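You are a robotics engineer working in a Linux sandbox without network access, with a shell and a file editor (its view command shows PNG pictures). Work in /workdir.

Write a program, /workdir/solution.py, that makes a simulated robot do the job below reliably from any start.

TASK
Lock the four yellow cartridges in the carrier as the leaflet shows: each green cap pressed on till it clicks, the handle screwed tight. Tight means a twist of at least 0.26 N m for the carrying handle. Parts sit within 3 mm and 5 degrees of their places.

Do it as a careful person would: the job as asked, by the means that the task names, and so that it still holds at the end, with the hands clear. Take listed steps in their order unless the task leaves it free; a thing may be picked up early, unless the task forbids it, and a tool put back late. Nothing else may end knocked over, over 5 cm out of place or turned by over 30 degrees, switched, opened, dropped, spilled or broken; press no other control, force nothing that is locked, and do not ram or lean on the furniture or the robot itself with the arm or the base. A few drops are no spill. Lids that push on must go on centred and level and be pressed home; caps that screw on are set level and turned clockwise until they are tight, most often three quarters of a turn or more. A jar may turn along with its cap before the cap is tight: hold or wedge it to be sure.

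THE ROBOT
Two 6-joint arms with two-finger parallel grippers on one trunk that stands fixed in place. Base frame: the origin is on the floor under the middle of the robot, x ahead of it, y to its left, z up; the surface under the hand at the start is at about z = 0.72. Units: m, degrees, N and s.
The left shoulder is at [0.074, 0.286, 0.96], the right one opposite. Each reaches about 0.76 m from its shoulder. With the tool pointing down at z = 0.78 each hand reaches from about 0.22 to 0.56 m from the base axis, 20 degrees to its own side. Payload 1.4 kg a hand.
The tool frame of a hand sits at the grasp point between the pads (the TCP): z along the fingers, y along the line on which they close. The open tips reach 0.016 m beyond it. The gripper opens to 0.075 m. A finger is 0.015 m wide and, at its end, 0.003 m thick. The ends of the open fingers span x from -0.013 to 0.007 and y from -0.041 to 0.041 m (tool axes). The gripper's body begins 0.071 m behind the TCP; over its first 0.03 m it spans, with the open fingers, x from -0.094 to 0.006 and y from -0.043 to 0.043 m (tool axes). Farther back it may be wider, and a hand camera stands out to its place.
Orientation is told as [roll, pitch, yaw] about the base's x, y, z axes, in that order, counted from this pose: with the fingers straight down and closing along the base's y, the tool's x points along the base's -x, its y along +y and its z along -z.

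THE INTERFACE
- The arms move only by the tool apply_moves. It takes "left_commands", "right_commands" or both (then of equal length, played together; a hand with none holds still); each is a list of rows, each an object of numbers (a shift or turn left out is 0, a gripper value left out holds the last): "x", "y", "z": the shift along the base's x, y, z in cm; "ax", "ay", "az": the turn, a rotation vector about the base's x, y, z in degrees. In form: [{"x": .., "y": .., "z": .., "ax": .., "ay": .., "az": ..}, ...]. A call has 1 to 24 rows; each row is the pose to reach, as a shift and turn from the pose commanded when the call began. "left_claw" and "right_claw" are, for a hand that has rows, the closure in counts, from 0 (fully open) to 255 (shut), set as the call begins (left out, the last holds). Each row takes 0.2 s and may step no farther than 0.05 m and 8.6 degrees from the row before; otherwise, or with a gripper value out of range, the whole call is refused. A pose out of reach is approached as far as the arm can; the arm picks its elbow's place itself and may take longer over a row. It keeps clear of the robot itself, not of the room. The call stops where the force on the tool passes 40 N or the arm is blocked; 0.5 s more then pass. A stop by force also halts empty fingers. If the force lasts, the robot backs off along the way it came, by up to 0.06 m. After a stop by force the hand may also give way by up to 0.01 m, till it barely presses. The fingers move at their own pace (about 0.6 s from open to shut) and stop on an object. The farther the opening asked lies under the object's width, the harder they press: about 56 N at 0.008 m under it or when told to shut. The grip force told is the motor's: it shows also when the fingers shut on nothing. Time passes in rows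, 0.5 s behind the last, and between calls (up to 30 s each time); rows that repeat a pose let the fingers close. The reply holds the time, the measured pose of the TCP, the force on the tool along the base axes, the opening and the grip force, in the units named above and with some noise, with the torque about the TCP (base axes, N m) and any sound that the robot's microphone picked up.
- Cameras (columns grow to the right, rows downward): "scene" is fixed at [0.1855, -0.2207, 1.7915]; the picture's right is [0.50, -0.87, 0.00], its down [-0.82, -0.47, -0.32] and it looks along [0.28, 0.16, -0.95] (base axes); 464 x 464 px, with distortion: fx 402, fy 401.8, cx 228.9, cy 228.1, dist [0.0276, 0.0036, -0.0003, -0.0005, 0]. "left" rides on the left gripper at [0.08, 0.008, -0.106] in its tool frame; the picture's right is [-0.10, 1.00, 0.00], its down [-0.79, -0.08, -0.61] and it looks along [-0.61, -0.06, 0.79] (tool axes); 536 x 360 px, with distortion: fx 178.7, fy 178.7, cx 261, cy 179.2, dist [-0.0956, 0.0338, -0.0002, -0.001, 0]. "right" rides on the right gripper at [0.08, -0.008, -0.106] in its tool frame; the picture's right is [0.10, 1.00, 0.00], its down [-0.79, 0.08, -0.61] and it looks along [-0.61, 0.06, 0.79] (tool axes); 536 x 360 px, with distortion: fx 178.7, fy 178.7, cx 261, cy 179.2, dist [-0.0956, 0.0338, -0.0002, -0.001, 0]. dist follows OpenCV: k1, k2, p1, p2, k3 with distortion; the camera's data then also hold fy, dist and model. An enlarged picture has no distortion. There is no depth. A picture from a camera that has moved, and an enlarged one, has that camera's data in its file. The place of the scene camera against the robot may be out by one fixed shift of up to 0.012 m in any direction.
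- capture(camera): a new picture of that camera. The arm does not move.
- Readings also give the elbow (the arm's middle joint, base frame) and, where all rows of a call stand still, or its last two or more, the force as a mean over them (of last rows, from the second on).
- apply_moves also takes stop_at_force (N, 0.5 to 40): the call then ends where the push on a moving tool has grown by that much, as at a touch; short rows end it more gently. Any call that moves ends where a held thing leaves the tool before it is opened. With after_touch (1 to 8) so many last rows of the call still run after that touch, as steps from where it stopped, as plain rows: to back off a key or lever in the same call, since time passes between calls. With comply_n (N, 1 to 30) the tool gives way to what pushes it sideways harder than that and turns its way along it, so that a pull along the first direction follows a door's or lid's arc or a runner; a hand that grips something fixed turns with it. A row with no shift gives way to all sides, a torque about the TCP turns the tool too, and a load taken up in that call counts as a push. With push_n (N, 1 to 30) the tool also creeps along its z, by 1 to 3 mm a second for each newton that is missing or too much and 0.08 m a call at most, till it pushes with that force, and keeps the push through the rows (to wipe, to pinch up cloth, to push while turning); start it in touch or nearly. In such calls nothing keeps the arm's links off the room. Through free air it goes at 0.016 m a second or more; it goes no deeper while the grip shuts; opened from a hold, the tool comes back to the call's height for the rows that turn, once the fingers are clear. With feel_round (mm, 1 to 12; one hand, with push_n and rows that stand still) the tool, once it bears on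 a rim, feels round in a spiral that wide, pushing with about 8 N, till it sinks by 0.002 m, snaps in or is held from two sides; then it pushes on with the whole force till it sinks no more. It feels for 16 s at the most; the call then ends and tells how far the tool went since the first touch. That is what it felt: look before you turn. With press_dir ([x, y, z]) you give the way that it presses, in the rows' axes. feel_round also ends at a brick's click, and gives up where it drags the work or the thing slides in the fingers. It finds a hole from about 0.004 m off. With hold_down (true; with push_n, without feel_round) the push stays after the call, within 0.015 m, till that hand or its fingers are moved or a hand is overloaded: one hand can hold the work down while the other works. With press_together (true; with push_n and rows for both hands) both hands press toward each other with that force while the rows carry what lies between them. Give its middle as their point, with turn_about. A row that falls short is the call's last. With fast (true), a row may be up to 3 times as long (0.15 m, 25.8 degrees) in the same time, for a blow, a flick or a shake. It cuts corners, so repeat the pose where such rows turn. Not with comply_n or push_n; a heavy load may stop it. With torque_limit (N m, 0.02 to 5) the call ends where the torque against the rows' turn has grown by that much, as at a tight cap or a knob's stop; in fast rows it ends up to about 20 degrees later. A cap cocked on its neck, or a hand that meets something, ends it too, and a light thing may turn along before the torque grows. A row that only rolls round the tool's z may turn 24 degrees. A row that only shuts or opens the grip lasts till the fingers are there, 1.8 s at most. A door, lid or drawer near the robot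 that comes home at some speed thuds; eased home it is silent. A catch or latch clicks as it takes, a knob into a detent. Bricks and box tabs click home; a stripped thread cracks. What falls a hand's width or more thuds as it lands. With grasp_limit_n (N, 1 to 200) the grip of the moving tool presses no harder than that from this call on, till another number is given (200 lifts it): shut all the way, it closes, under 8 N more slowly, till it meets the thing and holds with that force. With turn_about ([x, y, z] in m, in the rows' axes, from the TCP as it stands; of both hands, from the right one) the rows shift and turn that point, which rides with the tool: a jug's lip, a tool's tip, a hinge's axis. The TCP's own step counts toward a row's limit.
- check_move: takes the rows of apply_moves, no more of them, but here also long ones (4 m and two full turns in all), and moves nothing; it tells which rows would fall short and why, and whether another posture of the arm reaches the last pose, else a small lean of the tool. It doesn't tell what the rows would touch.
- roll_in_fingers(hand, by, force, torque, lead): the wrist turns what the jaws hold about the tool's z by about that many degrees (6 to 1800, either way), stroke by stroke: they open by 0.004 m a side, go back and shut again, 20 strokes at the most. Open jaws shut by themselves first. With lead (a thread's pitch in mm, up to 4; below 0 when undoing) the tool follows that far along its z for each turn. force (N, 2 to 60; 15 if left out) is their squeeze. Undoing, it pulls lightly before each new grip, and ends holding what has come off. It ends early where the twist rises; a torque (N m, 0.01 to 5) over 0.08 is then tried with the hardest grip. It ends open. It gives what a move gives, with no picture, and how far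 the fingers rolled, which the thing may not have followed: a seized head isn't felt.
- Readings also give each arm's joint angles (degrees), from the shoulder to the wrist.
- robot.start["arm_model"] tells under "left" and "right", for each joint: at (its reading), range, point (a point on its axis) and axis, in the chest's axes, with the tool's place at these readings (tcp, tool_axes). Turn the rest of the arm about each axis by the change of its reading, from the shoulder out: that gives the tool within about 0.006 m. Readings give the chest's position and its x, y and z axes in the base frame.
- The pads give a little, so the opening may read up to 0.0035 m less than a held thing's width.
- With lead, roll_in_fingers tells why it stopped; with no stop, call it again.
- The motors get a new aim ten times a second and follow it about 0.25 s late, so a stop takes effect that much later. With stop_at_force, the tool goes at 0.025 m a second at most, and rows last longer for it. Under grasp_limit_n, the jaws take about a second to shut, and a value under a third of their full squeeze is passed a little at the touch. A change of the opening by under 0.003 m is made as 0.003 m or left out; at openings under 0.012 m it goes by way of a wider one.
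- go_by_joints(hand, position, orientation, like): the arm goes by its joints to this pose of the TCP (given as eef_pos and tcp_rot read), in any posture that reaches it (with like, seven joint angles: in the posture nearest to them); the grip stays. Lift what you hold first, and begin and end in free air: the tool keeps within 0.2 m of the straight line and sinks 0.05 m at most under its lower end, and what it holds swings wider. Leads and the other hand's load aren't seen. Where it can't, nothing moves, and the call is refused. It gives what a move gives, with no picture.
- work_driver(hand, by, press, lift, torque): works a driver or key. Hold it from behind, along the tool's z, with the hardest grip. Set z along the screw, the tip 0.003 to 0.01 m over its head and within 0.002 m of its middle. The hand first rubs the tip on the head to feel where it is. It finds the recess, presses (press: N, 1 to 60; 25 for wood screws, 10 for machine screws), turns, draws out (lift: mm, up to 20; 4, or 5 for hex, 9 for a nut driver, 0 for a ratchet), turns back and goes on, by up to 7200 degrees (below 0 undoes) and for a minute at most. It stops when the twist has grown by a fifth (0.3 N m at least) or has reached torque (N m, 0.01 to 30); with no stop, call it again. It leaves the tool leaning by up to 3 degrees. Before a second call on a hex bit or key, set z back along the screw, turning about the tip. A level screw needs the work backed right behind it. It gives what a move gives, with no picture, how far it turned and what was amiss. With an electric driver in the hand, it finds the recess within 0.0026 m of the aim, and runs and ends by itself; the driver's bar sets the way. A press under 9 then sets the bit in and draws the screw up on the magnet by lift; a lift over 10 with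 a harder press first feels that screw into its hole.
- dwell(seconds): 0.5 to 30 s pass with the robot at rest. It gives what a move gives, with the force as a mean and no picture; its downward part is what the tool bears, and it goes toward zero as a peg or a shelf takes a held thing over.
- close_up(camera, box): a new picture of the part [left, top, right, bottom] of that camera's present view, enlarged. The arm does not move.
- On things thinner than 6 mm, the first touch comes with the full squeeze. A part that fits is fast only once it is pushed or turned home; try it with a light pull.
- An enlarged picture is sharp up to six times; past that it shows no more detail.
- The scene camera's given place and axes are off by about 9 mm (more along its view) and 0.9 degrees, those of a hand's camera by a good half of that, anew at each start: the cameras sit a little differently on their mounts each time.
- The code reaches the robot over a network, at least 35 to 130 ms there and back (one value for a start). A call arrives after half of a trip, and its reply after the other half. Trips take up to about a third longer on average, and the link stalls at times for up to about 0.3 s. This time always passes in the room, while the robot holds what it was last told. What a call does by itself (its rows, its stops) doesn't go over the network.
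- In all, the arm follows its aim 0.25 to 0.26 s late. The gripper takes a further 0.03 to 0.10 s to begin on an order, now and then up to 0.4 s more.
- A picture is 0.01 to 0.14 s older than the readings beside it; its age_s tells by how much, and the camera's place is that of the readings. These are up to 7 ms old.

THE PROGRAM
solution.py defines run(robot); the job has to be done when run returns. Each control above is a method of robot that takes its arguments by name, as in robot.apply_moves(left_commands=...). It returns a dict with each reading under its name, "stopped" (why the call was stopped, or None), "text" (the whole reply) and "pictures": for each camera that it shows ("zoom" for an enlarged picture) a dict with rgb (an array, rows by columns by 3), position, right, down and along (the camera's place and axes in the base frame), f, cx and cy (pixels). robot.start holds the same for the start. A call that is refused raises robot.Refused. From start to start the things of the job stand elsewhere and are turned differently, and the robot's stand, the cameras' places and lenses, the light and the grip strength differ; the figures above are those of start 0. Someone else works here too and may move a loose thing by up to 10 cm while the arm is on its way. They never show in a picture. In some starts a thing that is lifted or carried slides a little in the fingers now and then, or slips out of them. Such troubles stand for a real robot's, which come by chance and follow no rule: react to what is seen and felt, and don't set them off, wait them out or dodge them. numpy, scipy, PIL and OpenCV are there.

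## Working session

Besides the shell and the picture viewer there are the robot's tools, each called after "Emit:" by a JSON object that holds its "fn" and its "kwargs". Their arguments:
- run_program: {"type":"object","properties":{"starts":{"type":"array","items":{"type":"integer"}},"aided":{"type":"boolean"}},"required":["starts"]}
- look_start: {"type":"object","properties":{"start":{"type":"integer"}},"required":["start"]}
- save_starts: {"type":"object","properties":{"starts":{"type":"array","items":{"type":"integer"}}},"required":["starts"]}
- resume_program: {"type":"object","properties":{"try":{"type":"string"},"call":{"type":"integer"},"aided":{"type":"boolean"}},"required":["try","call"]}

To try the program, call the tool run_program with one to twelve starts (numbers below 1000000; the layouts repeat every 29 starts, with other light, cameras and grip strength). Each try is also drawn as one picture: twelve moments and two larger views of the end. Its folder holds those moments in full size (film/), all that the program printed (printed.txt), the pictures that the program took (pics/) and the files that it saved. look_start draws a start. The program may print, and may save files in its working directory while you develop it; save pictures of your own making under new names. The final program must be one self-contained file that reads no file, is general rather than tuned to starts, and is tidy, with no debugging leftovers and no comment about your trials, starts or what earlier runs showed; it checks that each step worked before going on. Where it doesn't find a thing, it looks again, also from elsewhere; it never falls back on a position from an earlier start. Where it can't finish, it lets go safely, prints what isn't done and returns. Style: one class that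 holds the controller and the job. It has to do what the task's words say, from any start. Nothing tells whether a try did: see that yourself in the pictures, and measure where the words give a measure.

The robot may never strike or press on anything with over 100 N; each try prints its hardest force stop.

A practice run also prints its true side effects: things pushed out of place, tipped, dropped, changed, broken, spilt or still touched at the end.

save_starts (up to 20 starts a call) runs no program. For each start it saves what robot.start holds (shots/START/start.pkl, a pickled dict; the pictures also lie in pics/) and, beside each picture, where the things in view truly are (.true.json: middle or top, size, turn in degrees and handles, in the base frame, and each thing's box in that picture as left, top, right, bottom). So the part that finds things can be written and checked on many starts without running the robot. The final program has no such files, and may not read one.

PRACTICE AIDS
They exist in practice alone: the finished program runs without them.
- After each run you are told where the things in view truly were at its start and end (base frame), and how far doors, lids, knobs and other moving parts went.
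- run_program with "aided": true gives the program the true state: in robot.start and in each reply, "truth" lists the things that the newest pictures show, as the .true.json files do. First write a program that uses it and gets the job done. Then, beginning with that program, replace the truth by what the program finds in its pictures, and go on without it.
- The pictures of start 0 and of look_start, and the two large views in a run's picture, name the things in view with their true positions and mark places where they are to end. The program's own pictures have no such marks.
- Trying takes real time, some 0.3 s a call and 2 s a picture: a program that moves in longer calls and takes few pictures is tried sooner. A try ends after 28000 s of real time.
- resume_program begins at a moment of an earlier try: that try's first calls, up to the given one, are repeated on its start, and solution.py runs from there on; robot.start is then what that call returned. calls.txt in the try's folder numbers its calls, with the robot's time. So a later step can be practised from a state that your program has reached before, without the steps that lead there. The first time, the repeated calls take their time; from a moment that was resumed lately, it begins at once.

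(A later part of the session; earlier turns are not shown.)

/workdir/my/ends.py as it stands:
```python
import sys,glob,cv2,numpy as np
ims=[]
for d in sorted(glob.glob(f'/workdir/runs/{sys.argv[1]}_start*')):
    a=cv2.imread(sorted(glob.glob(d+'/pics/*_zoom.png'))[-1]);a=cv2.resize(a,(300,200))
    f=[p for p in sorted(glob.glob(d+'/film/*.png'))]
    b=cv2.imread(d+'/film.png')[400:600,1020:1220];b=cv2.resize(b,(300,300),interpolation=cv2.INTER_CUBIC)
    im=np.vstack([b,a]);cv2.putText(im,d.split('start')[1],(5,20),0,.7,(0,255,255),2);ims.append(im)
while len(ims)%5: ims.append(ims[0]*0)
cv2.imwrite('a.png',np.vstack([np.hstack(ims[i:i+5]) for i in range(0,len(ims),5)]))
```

Emit:
{"fn": "run_program", "kwargs": {"starts": [400,401,402,403,404,405,406,407,408,409,410,411]}}

```text
start 400: the program ran to its end; ended at 765 s after 555 calls; force stops 0; side effects: none; picture: runs/059_start400/film.png
truly, at the start (base frame, m): yellow gas cartridge middle [0.601, 0.261, 0.83], turned 58.0 degrees; yellow gas cartridge middle [0.399, 0.355, 0.83], turned -90.0 degrees; yellow gas cartridge middle [0.461, 0.166, 0.83], turned -27.0 degrees; yellow gas cartridge middle [0.346, 0.149, 0.83], turned -94.0 degrees; yoke plate middle [0.535, -0.315, 0.76], turned -90.0 degrees; carrying handle middle [0.336, -0.081, 0.748], turned -101.0 degrees; green stem cap middle [0.355, 0.045, 0.744], turned 22.0 degrees; green stem cap middle [0.344, -0.185, 0.744], turned -10.0 degrees; green stem cap middle [0.491, -0.144, 0.744], turned 28.0 degrees; green stem cap middle [0.432, -0.094, 0.744], turned 119.0 degrees; carrier base middle [0.505, 0.02, 0.843], turned -90.0 degrees; cartridge board middle [0.485, 0.02, 0.733], turned -90.0 degrees
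truly, at the end (base frame, m): yellow gas cartridge middle [0.545, 0.06, 0.838], turned -33.0 degrees; yellow gas cartridge middle [0.465, 0.061, 0.838], turned -129.0 degrees; yellow gas cartridge middle [0.465, -0.02, 0.838], turned -28.0 degrees; yellow gas cartridge middle [0.544, -0.021, 0.838], turned -60.0 degrees; yoke plate middle [0.505, 0.02, 0.928], turned -90.0 degrees; carrying handle middle [0.505, 0.02, 0.965], turned 34.0 degrees; green stem cap middle [0.465, 0.061, 0.933], turned 40.0 degrees; green stem cap middle [0.545, 0.06, 0.933], turned 4.0 degrees; green stem cap middle [0.465, -0.02, 0.933], turned 44.0 degrees; green stem cap middle [0.544, -0.021, 0.933], turned 95.0 degrees
Setback: the cap isn't where it was
Done: all parts fitted, handle tight.

start 401: the program ran to its end; ended at 811 s after 586 calls; force stops 0; side effects: none; picture: runs/059_start401/film.png
truly, at the start (base frame, m): yellow gas cartridge middle [0.576, 0.104, 0.83], turned 92.0 degrees; yellow gas cartridge middle [0.576, 0.321, 0.83], turned -168.0 degrees; yellow gas cartridge middle [0.422, 0.166, 0.83], turned -20.0 degrees; yellow gas cartridge middle [0.317, 0.247, 0.83], turned 63.0 degrees; yoke plate middle [0.485, -0.415, 0.76], turned -90.0 degrees; carrying handle middle [0.577, -0.031, 0.748], turned -98.0 degrees; green stem cap middle [0.323, 0.048, 0.744], turned 92.0 degrees; green stem cap middle [0.281, -0.329, 0.744], turned 140.0 degrees; green stem cap middle [0.317, -0.094, 0.744], turned 107.0 degrees; green stem cap middle [0.545, -0.295, 0.744], turned 152.0 degrees; carrier base middle [0.455, -0.08, 0.843], turned -90.0 degrees; cartridge board middle [0.435, -0.08, 0.733], turned -90.0 degrees
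truly, at the end (base frame, m): yellow gas cartridge middle [0.417, -0.121, 0.838], turned 128.0 degrees; yellow gas cartridge middle [0.495, -0.04, 0.838], turned 108.0 degrees; yellow gas cartridge middle [0.496, -0.12, 0.838], turned 22.0 degrees; yellow gas cartridge middle [0.415, -0.041, 0.838], turned 44.0 degrees; yoke plate middle [0.455, -0.081, 0.928], turned -89.0 degrees; carrying handle middle [0.456, -0.081, 0.965], turned 164.0 degrees; green stem cap middle [0.417, -0.121, 0.933], turned 60.0 degrees; green stem cap middle [0.496, -0.12, 0.933], turned -134.0 degrees; green stem cap middle [0.495, -0.04, 0.933], turned 91.0 degrees; green stem cap middle [0.415, -0.041, 0.933], turned -178.0 degrees; carrier base middle [0.456, -0.081, 0.843], turned -89.0 degrees; cartridge board middle [0.435, -0.08, 0.733], turned -90.0 degrees
Done: all parts fitted, handle tight.

start 402: the program ran to its end; ended at 799 s after 542 calls; force stops 0; side effects: none; picture: runs/059_start402/film.png
truly, at the start (base frame, m): yellow gas cartridge middle [0.448, 0.212, 0.83], turned 158.0 degrees; yellow gas cartridge middle [0.486, 0.439, 0.83], turned 101.0 degrees; yellow gas cartridge middle [0.269, 0.179, 0.83], turned 118.0 degrees; yellow gas cartridge middle [0.305, 0.307, 0.83], turned 128.0 degrees; yoke plate middle [0.435, -0.315, 0.76], turned -90.0 degrees; carrying handle middle [0.564, 0.022, 0.739], turned 90.0 degrees; green stem cap middle [0.532, -0.093, 0.744], turned 171.0 degrees; green stem cap middle [0.235, -0.06, 0.744], turned 117.0 degrees; green stem cap middle [0.24, -0.263, 0.744], turned -81.0 degrees; green stem cap middle [0.485, -0.149, 0.744], turned 75.0 degrees; carrier base middle [0.405, 0.02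, 0.843], turned -90.0 degrees; cartridge board middle [0.385, 0.02, 0.733], turned -90.0 degrees
truly, at the end (base frame, m): yellow gas cartridge middle [0.445, 0.06, 0.838], turned 59.0 degrees; yellow gas cartridge middle [0.366, 0.06, 0.838], turned 51.0 degrees; yellow gas cartridge middle [0.445, -0.02, 0.838], turned 148.0 degrees; yellow gas cartridge middle [0.365, -0.019, 0.838], turned 135.0 degrees; yoke plate middle [0.405, 0.02, 0.928], turned -92.0 degrees; carrying handle middle [0.405, 0.02, 0.965], turned 23.0 degrees; green stem cap middle [0.445, -0.02, 0.933], turned 150.0 degrees; green stem cap middle [0.366, 0.06, 0.933], turned 165.0 degrees; green stem cap middle [0.445, 0.06, 0.933], turned -19.0 degrees; green stem cap middle [0.365, -0.019, 0.933], turned 97.0 degrees; carrier base middle [0.405, 0.02, 0.843], turned -90.0 degrees
Done: all parts fitted, handle tight.

start 403: the program ran to its end; ended at 852 s after 626 calls; force stops 0; side effects: none; picture: runs/059_start403/film.png
truly, at the start (base frame, m): yellow gas cartridge middle [0.506, 0.113, 0.83], turned -173.0 degrees; yellow gas cartridge middle [0.52, 0.291, 0.83], turned -81.0 degrees; yellow gas cartridge middle [0.412, 0.194, 0.83], turned -129.0 degrees; yellow gas cartridge middle [0.336, 0.122, 0.769], turned -115.0 degrees; yoke plate middle [0.434, -0.365, 0.76], turned -90.0 degrees; carrying handle middle [0.36, -0.217, 0.748], turned -90.0 degrees; green stem cap middle [0.314, -0.246, 0.744], turned -159.0 degrees; green stem cap middle [0.269, -0.073, 0.744], turned 69.0 degrees; green stem cap middle [0.518, 0.042, 0.744], turned -178.0 degrees; green stem cap middle [0.511, -0.25, 0.744], turned -135.0 degrees; carrier base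 middle [0.405, -0.033, 0.843], turned -89.0 degrees; cartridge board middle [0.385, -0.03, 0.733], turned -90.0 degrees
truly, at the end (base frame, m): yellow gas cartridge middle [0.444, 0.008, 0.838], turned 85.0 degrees; yellow gas cartridge middle [0.364, 0.007, 0.838], turned -103.0 degrees; yellow gas cartridge middle [0.446, -0.072, 0.838], turned -84.0 degrees; yellow gas cartridge middle [0.366, -0.073, 0.838], turned 22.0 degrees; yoke plate middle [0.405, -0.033, 0.928], turned -89.0 degrees; carrying handle middle [0.405, -0.033, 0.965], turned 127.0 degrees; green stem cap middle [0.366, -0.073, 0.933], turned -159.0 degrees; green stem cap middle [0.364, 0.007, 0.933], turned 109.0 degrees; green stem cap middle [0.444, 0.008, 0.933], turned -172.0 degrees; green stem cap middle [0.446, -0.072, 0.933], turned -137.0 degrees; carrier base middle [0.405, -0.033, 0.843], turned -89.0 degrees; cartridge board middle [0.385, -0.03, 0.733], turned -90.0 degrees
Setback: the handle slipped out of the fingers
Done: all parts fitted, handle tight.

start 404: the program ran to its end; ended at 845 s after 598 calls; force stops 0; side effects: none; picture: runs/059_start404/film.png
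truly, at the start (base frame, m): yellow gas cartridge middle [0.485, 0.094, 0.83], turned -35.0 degrees; yellow gas cartridge middle [0.497, 0.283, 0.83], turned 84.0 degrees; yellow gas cartridge middle [0.267, 0.081, 0.83], turned -142.0 degrees; yellow gas cartridge middle [0.29, 0.211, 0.83], turned -105.0 degrees; yoke plate middle [0.435, -0.415, 0.76], turned -90.0 degrees; carrying handle middle [0.5, -0.274, 0.748], turned 88.0 degrees; green stem cap middle [0.289, -0.178, 0.744], turned 117.0 degrees; green stem cap middle [0.332, -0.233, 0.744], turned -58.0 degrees; green stem cap middle [0.407, -0.223, 0.744], turned 47.0 degrees; green stem cap middle [0.23, -0.237, 0.744], turned 71.0 degrees; carrier base middle [0.405, -0.08, 0.843], turned -90.0 degrees; cartridge board middle [0.385, -0.08, 0.733], turned -90.0 degrees
truly, at the end (base frame, m): yellow gas cartridge middle [0.446, -0.12, 0.838], turned 27.0 degrees; yellow gas cartridge middle [0.366, -0.04, 0.838], turned 55.0 degrees; yellow gas cartridge middle [0.445, -0.041, 0.838], turned -165.0 degrees; yellow gas cartridge middle [0.365, -0.12, 0.838], turned 171.0 degrees; yoke plate middle [0.405, -0.079, 0.928], turned -89.0 degrees; carrying handle middle [0.405, -0.08, 0.965], turned 25.0 degrees; green stem cap middle [0.445, -0.041, 0.933], turned 137.0 degrees; green stem cap middle [0.365, -0.12, 0.933], turned -36.0 degrees; green stem cap middle [0.366, -0.04, 0.933], turned 76.0 degrees; green stem cap middle [0.446, -0.12, 0.933], turned 6.0 degrees; carrier base middle [0.405, -0.08, 0.843], turned -90.0 degrees; cartridge board middle [0.385, -0.08, 0.733], turned -90.0 degrees
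Setback: the cartridge slipped out of the fingers
Setback: the cartridge slipped out of the fingers
Setback: the handle slipped out of the fingers
Done: all parts fitted, handle tight.

start 405: the program ran to its end; ended at 730 s after 542 calls; force stops 0; side effects: none; picture: runs/059_start405/film.png
truly, at the start (base frame, m): yellow gas cartridge middle [0.557, 0.219, 0.83], turned 0.0 degrees; yellow gas cartridge middle [0.647, 0.172, 0.83], turned 179.0 degrees; yellow gas cartridge middle [0.39, 0.217, 0.83], turned -114.0 degrees; yellow gas cartridge middle [0.513, 0.373, 0.83], turned 47.0 degrees; yoke plate middle [0.535, -0.315, 0.76], turned -90.0 degrees; carrying handle middle [0.375, 0.119, 0.748], turned -172.0 degrees; green stem cap middle [0.325, -0.197, 0.744], turned -101.0 degrees; green stem cap middle [0.538, -0.156, 0.744], turned -104.0 degrees; green stem cap middle [0.33, -0.092, 0.744], turned 145.0 degrees; green stem cap middle [0.622, 0.061, 0.744], turned -9.0 degrees; carrier base middle [0.505, 0.02, 0.843], turned -90.0 degrees; cartridge board middle [0.485, 0.02, 0.733], turned -90.0 degrees
truly, at the end (base frame, m): yellow gas cartridge middle [0.546, 0.06, 0.838], turned -70.0 degrees; yellow gas cartridge middle [0.465, -0.021, 0.838], turned -165.0 degrees; yellow gas cartridge middle [0.545, -0.021, 0.838], turned -84.0 degrees; yellow gas cartridge middle [0.466, 0.059, 0.838], turned 7.0 degrees; yoke plate middle [0.506, 0.019, 0.928], turned -90.0 degrees; carrying handle middle [0.505, 0.019, 0.965], turned 45.0 degrees; green stem cap middle [0.546, 0.06, 0.933], turned -78.0 degrees; green stem cap middle [0.545, -0.021, 0.933], turned -38.0 degrees; green stem cap middle [0.465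, -0.021, 0.933], turned 157.0 degrees; green stem cap middle [0.466, 0.059, 0.933], turned 9.0 degrees
Setback: the cap isn't where it was
Done: all parts fitted, handle tight.

start 406: the program ran to its end; ended at 785 s after 591 calls; force stops 0; side effects: none; picture: runs/059_start406/film.png
truly, at the start (base frame, m): yellow gas cartridge middle [0.726, 0.217, 0.754], turned 90.0 degrees; yellow gas cartridge middle [0.54, 0.343, 0.83], turned -17.0 degrees; yellow gas cartridge middle [0.323, 0.152, 0.83], turned 93.0 degrees; yellow gas cartridge middle [0.392, 0.368, 0.83], turned -105.0 degrees; yoke plate middle [0.485, -0.365, 0.76], turned -90.0 degrees; carrying handle middle [0.538, -0.238, 0.748], turned -92.0 degrees; green stem cap middle [0.468, -0.229, 0.744], turned 24.0 degrees; green stem cap middle [0.593, -0.318, 0.744], turned -9.0 degrees; green stem cap middle [0.441, -0.147, 0.744], turned 76.0 degrees; green stem cap middle [0.332, -0.22, 0.744], turned -143.0 degrees; carrier base middle [0.455, -0.03, 0.843], turned -90.0 degrees; cartridge board middle [0.435, -0.03, 0.733], turned -90.0 degrees
truly, at the end (base frame, m): yellow gas cartridge middle [0.416, -0.07, 0.838], turned 47.0 degrees; yellow gas cartridge middle [0.415, 0.01, 0.838], turned -52.0 degrees; yellow gas cartridge middle [0.496, -0.07, 0.838], turned 124.0 degrees; yellow gas cartridge middle [0.495, 0.01, 0.838], turned 150.0 degrees; yoke plate middle [0.456, -0.03, 0.928], turned -90.0 degrees; carrying handle middle [0.455, -0.03, 0.965], turned 47.0 degrees; green stem cap middle [0.496, -0.07, 0.933], turned 50.0 degrees; green stem cap middle [0.415, 0.01, 0.933], turned 30.0 degrees; green stem cap middle [0.495, 0.01, 0.933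], turned 0.0 degrees; green stem cap middle [0.416, -0.07, 0.933], turned -132.0 degrees
Done: all parts fitted, handle tight.

start 407: the program ran to its end; ended at 768 s after 569 calls; force stops 0; side effects: none; picture: runs/059_start407/film.png
truly, at the start (base frame, m): yellow gas cartridge middle [0.68, 0.094, 0.753], turned 90.0 degrees; yellow gas cartridge middle [0.501, 0.267, 0.83], turned 170.0 degrees; yellow gas cartridge middle [0.31, 0.242, 0.83], turned 38.0 degrees; yellow gas cartridge middle [0.363, 0.381, 0.83], turned 31.0 degrees; yoke plate middle [0.435, -0.365, 0.76], turned -90.0 degrees; carrying handle middle [0.287, -0.256, 0.748], turned 90.0 degrees; green stem cap middle [0.432, -0.253, 0.744], turned 86.0 degrees; green stem cap middle [0.261, -0.126, 0.744], turned 140.0 degrees; green stem cap middle [0.373, 0.091, 0.744], turned -106.0 degrees; green stem cap middle [0.226, -0.277, 0.744], turned 87.0 degrees; carrier base middle [0.405, -0.03, 0.843], turned -90.0 degrees; cartridge board middle [0.385, -0.03, 0.733], turned -90.0 degrees
truly, at the end (base frame, m): yellow gas cartridge middle [0.366, -0.07, 0.838], turned -129.0 degrees; yellow gas cartridge middle [0.366, 0.009, 0.838], turned 137.0 degrees; yellow gas cartridge middle [0.446, -0.07, 0.838], turned 33.0 degrees; yellow gas cartridge middle [0.445, 0.009, 0.838], turned -88.0 degrees; yoke plate middle [0.405, -0.031, 0.928], turned -90.0 degrees; carrying handle middle [0.405, -0.03, 0.965], turned 126.0 degrees; green stem cap middle [0.366, -0.07, 0.933], turned 113.0 degrees; green stem cap middle [0.366, 0.009, 0.933], turned 167.0 degrees; green stem cap middle [0.445, 0.009, 0.933], turned -53.0 degrees; green stem cap middle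 [0.446, -0.07, 0.933], turned 32.0 degrees; carrier base middle [0.405, -0.03, 0.843], turned -90.0 degrees
Done: all parts fitted, handle tight.

start 408: the program ran to its end; ended at 847 s after 551 calls; force stops 0; side effects: none; picture: runs/059_start408/film.png
truly, at the start (base frame, m): yellow gas cartridge middle [0.515, 0.147, 0.83], turned 89.0 degrees; yellow gas cartridge middle [0.48, 0.326, 0.83], turned -61.0 degrees; yellow gas cartridge middle [0.352, 0.071, 0.83], turned 49.0 degrees; yellow gas cartridge middle [0.256, 0.215, 0.83], turned 7.0 degrees; yoke plate middle [0.435, -0.415, 0.76], turned -90.0 degrees; carrying handle middle [0.545, 0.036, 0.748], turned 63.0 degrees; green stem cap middle [0.41, -0.267, 0.744], turned -39.0 degrees; green stem cap middle [0.227, -0.092, 0.744], turned -167.0 degrees; green stem cap middle [0.498, -0.278, 0.744], turned 106.0 degrees; green stem cap middle [0.264, -0.2, 0.744], turned -80.0 degrees; carrier base middle [0.405, -0.08, 0.843], turned -90.0 degrees; cartridge board middle [0.385, -0.08, 0.733], turned -90.0 degrees; carrier leaflet middle [0.678, -0.255, 0.853], turned -93.0 degrees
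truly, at the end (base frame, m): yellow gas cartridge middle [0.366, -0.04, 0.838], turned 79.0 degrees; yellow gas cartridge middle [0.365, -0.119, 0.838], turned -120.0 degrees; yellow gas cartridge middle [0.445, -0.04, 0.838], turned 38.0 degrees; yellow gas cartridge middle [0.445, -0.121, 0.838], turned 33.0 degrees; yoke plate middle [0.406, -0.08, 0.928], turned -90.0 degrees; carrying handle middle [0.405, -0.08, 0.965], turned 30.0 degrees; green stem cap middle [0.366, -0.04, 0.933], turned -14.0 degrees; green stem cap middle [0.445, -0.121, 0.933], turned 131.0 degrees; green stem cap middle [0.365, -0.119, 0.933], turned 136.0 degrees; green stem cap middle [0.445, -0.04, 0.933], turned -116.0 degrees; carrier base middle [0.405, -0.08, 0.843], turned -90.0 degrees; cartridge board middle [0.385, -0.08, 0.733], turned -90.0 degrees
Setback: the fingers missed the handle
Done: all parts fitted, handle tight.

start 409: the program ran to its end; ended at 841 s after 559 calls; force stops 0; side effects: none; picture: runs/059_start409/film.png
truly, at the start (base frame, m): yellow gas cartridge middle [0.481, 0.422, 0.83], turned -8.0 degrees; yellow gas cartridge middle [0.468, 0.114, 0.768], turned 74.0 degrees; yellow gas cartridge middle [0.225, 0.193, 0.83], turned 166.0 degrees; yellow gas cartridge middle [0.326, 0.439, 0.83], turned -110.0 degrees; yoke plate middle [0.385, -0.315, 0.76], turned -90.0 degrees; carrying handle middle [0.226, -0.124, 0.748], turned -31.0 degrees; green stem cap middle [0.408, -0.101, 0.744], turned 99.0 degrees; green stem cap middle [0.482, -0.193, 0.744], turned -154.0 degrees; green stem cap middle [0.469, -0.032, 0.744], turned -167.0 degrees; green stem cap middle [0.221, -0.008, 0.744], turned 3.0 degrees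; carrier base middle [0.355, 0.02, 0.843], turned -90.0 degrees; cartridge board middle [0.335, 0.02, 0.733], turned -90.0 degrees; carrier leaflet middle [0.66, -0.196, 0.853], turned -87.0 degrees
truly, at the end (base frame, m): yellow gas cartridge middle [0.394, 0.06, 0.838], turned -128.0 degrees; yellow gas cartridge middle [0.315, 0.059, 0.838], turned 85.0 degrees; yellow gas cartridge middle [0.315, -0.021, 0.838], turned 131.0 degrees; yellow gas cartridge middle [0.395, -0.021, 0.838], turned 175.0 degrees; yoke plate middle [0.355, 0.02, 0.928], turned -90.0 degrees; carrying handle middle [0.355, 0.019, 0.965], turned 89.0 degrees; green stem cap middle [0.315, 0.059, 0.933], turned 66.0 degrees; green stem cap middle [0.315, -0.021, 0.933], turned -174.0 degrees; green stem cap middle [0.394, 0.06, 0.933], turned -168.0 degrees; green stem cap middle [0.395, -0.021, 0.933], turned -45.0 degrees; carrier base middle [0.355, 0.019, 0.843], turned -90.0 degrees; cartridge board middle [0.335, 0.02, 0.733], turned -90.0 degrees
Done: all parts fitted, handle tight.

start 410: the program ran to its end; ended at 839 s after 594 calls; force stops 0; side effects: none; picture: runs/059_start410/film.png
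truly, at the start (base frame, m): yellow gas cartridge middle [0.739, 0.259, 0.753], turned 93.0 degrees; yellow gas cartridge middle [0.734, 0.135, 0.753], turned 92.0 degrees; yellow gas cartridge middle [0.436, 0.161, 0.83], turned 179.0 degrees; yellow gas cartridge middle [0.306, 0.188, 0.83], turned -156.0 degrees; yoke plate middle [0.485, -0.315, 0.76], turned -90.0 degrees; carrying handle middle [0.298, -0.168, 0.748], turned 161.0 degrees; green stem cap middle [0.593, -0.25, 0.744], turned 30.0 degrees; green stem cap middle [0.278, -0.113, 0.744], turned 177.0 degrees; green stem cap middle [0.362, -0.115, 0.744], turned 39.0 degrees; green stem cap middle [0.507, -0.193, 0.744], turned 179.0 degrees; carrier base middle [0.455, 0.02, 0.843], turned -90.0 degrees; cartridge board middle [0.435, 0.02, 0.733], turned -90.0 degrees
truly, at the end (base frame, m): yellow gas cartridge middle [0.415, 0.06, 0.838], turned 144.0 degrees; yellow gas cartridge middle [0.415, -0.02, 0.838], turned 153.0 degrees; yellow gas cartridge middle [0.496, -0.02, 0.838], turned -140.0 degrees; yellow gas cartridge middle [0.496, 0.06, 0.838], turned 174.0 degrees; yoke plate middle [0.455, 0.021, 0.928], turned -90.0 degrees; carrying handle middle [0.455, 0.02, 0.965], turned 121.0 degrees; green stem cap middle [0.496, 0.06, 0.933], turned 65.0 degrees; green stem cap middle [0.415, -0.02, 0.933], turned 144.0 degrees; green stem cap middle [0.415, 0.06, 0.933], turned 58.0 degrees; green stem cap middle [0.496, -0.02, 0.933], turned -152.0 degrees
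Done: all parts fitted, handle tight.

start 411: the program ran to its end; ended at 785 s after 578 calls; force stops 0; side effects: none; picture: runs/059_start411/film.png
truly, at the start (base frame, m): yellow gas cartridge middle [0.555, 0.307, 0.83], turned -131.0 degrees; yellow gas cartridge middle [0.606, 0.417, 0.83], turned -50.0 degrees; yellow gas cartridge middle [0.351, 0.203, 0.83], turned -4.0 degrees; yellow gas cartridge middle [0.468, 0.186, 0.83], turned -60.0 degrees; yoke plate middle [0.535, -0.315, 0.76], turned -90.0 degrees; carrying handle middle [0.375, -0.207, 0.748], turned 58.0 degrees; green stem cap middle [0.35, 0.0, 0.744], turned 56.0 degrees; green stem cap middle [0.635, -0.103, 0.744], turned 106.0 degrees; green stem cap middle [0.516, -0.168, 0.744], turned -164.0 degrees; green stem cap middle [0.628, 0.035, 0.744], turned 154.0 degrees; carrier base middle [0.505, 0.02, 0.843], turned -90.0 degrees; cartridge board middle [0.485, 0.02, 0.733], turned -90.0 degrees
truly, at the end (base frame, m): yellow gas cartridge middle [0.546, 0.06, 0.838], turned 147.0 degrees; yellow gas cartridge middle [0.467, 0.059, 0.838], turned -89.0 degrees; yellow gas cartridge middle [0.546, -0.02, 0.838], turned 21.0 degrees; yellow gas cartridge middle [0.466, -0.021, 0.838], turned -26.0 degrees; yoke plate middle [0.506, 0.019, 0.928], turned -91.0 degrees; carrying handle middle [0.506, 0.02, 0.965], turned 114.0 degrees; green stem cap middle [0.466, -0.021, 0.933], turned 32.0 degrees; green stem cap middle [0.546, -0.02, 0.933], turned 114.0 degrees; green stem cap middle [0.546, 0.06, 0.933], turned -162.0 degrees; green stem cap middle [0.467, 0.059, 0.933], turned 138.0 degrees
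Setback: the cartridge slipped out of the fingers
Done: all parts fitted, handle tight.
```

```bash
cd /workdir/my; python3 ends.py 059
```

```text
(no output)
```

View /workdir/my/a.png

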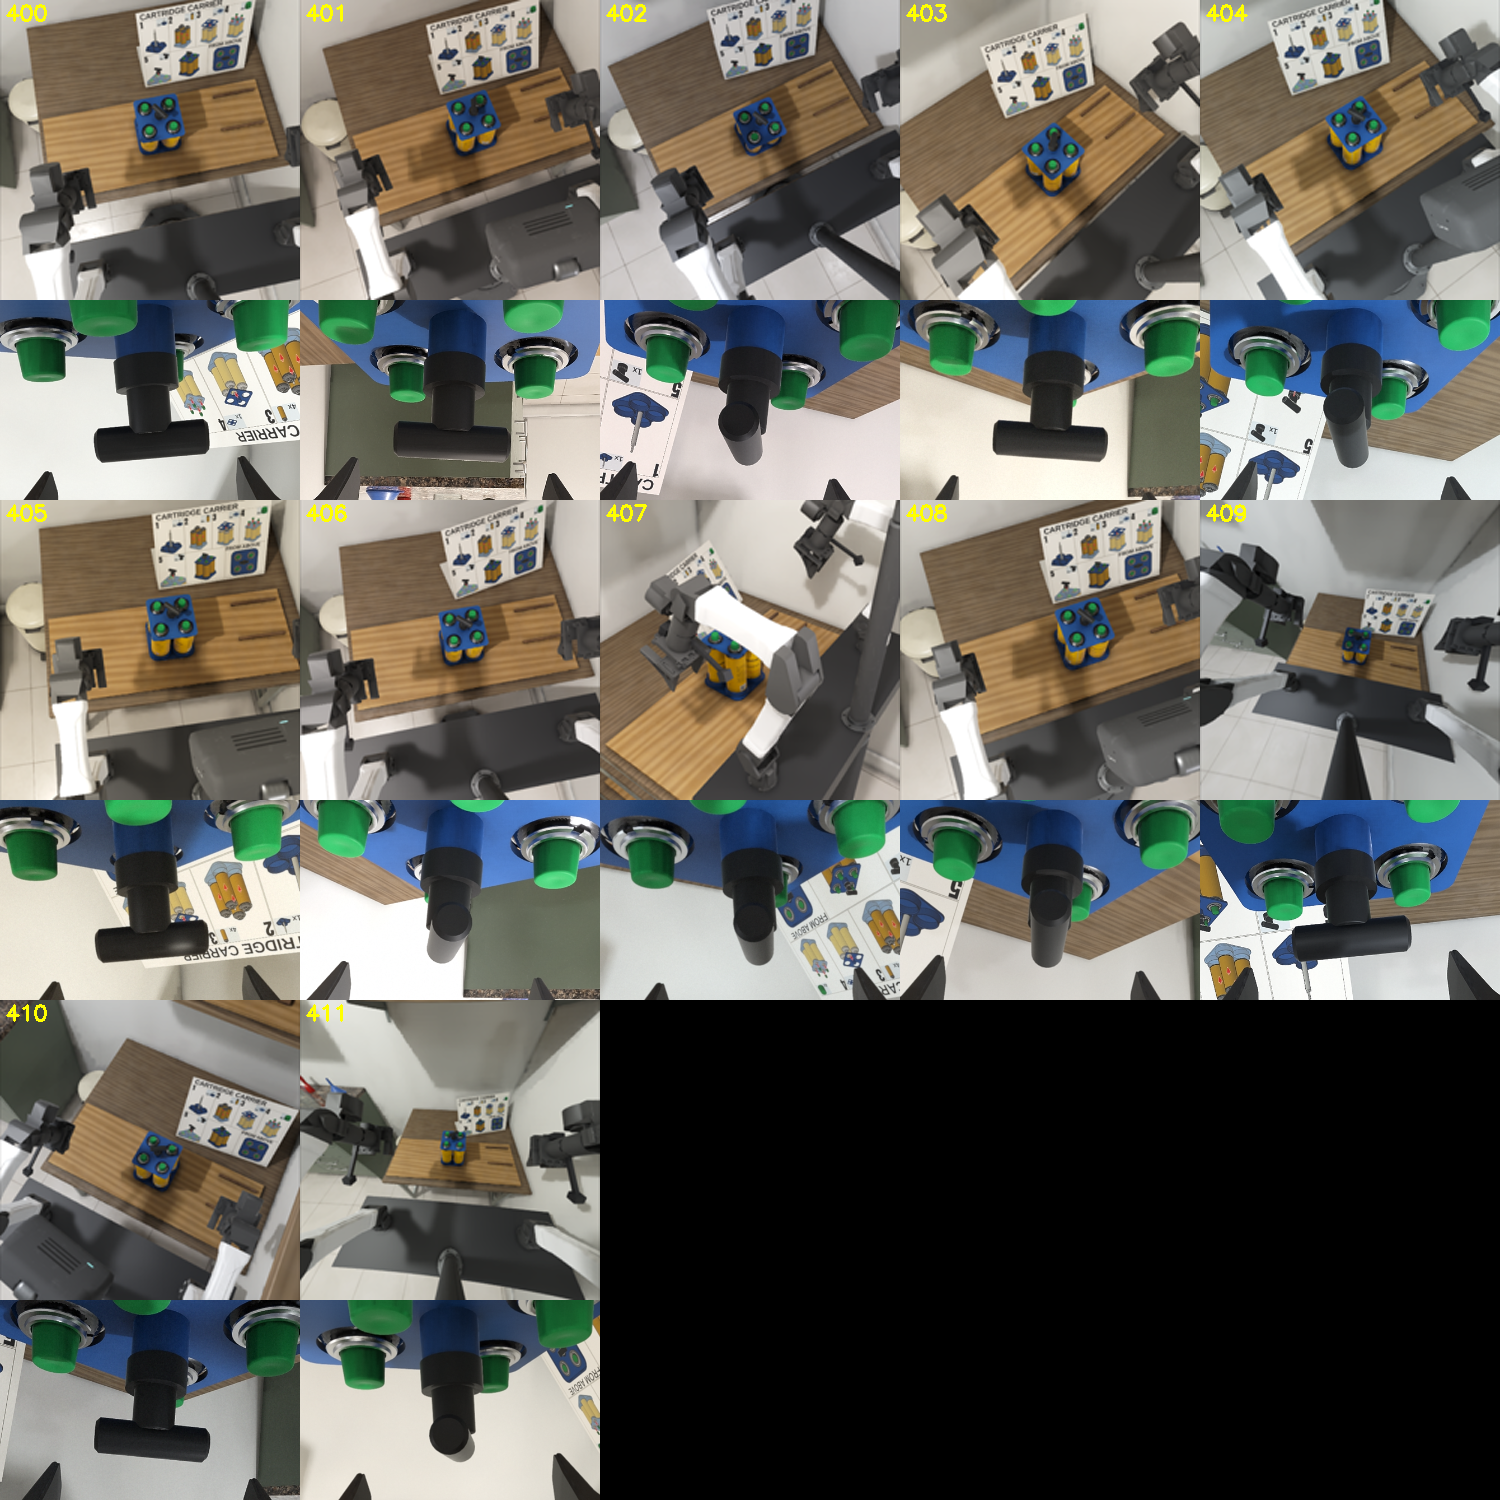

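```bash
cd /workdir/runs/059_start407; tail -6 calls.txt; tail -5 ../059_start406/calls.txt; ls film; python3 -c "
import cv2
a=cv2.imread('film.png');print(a.shape);cv2.imwrite('/workdir/my/a.png',cv2.resize(a,None,fx=.8,fy=.8,interpolation=cv2.INTER_AREA))"
```

```text
564 762.4 s apply_moves
565 763.5 s apply_moves
566 765.3 s apply_moves
567 765.3 s capture
568 765.6 s close_up
569 768.1 s apply_moves
587 779.9 s apply_moves
588 781.7 s apply_moves
589 781.9 s capture
590 782.1 s close_up
591 784.6 s apply_moves
00_0s.png
01_28s.png
02_77s.png
03_104s.png
04_138s.png
05_175s.png
06_259s.png
07_321s.png
08_399s.png
09_495s.png
10_686s.png
11_768s.png
(1000, 1280, 3)
```

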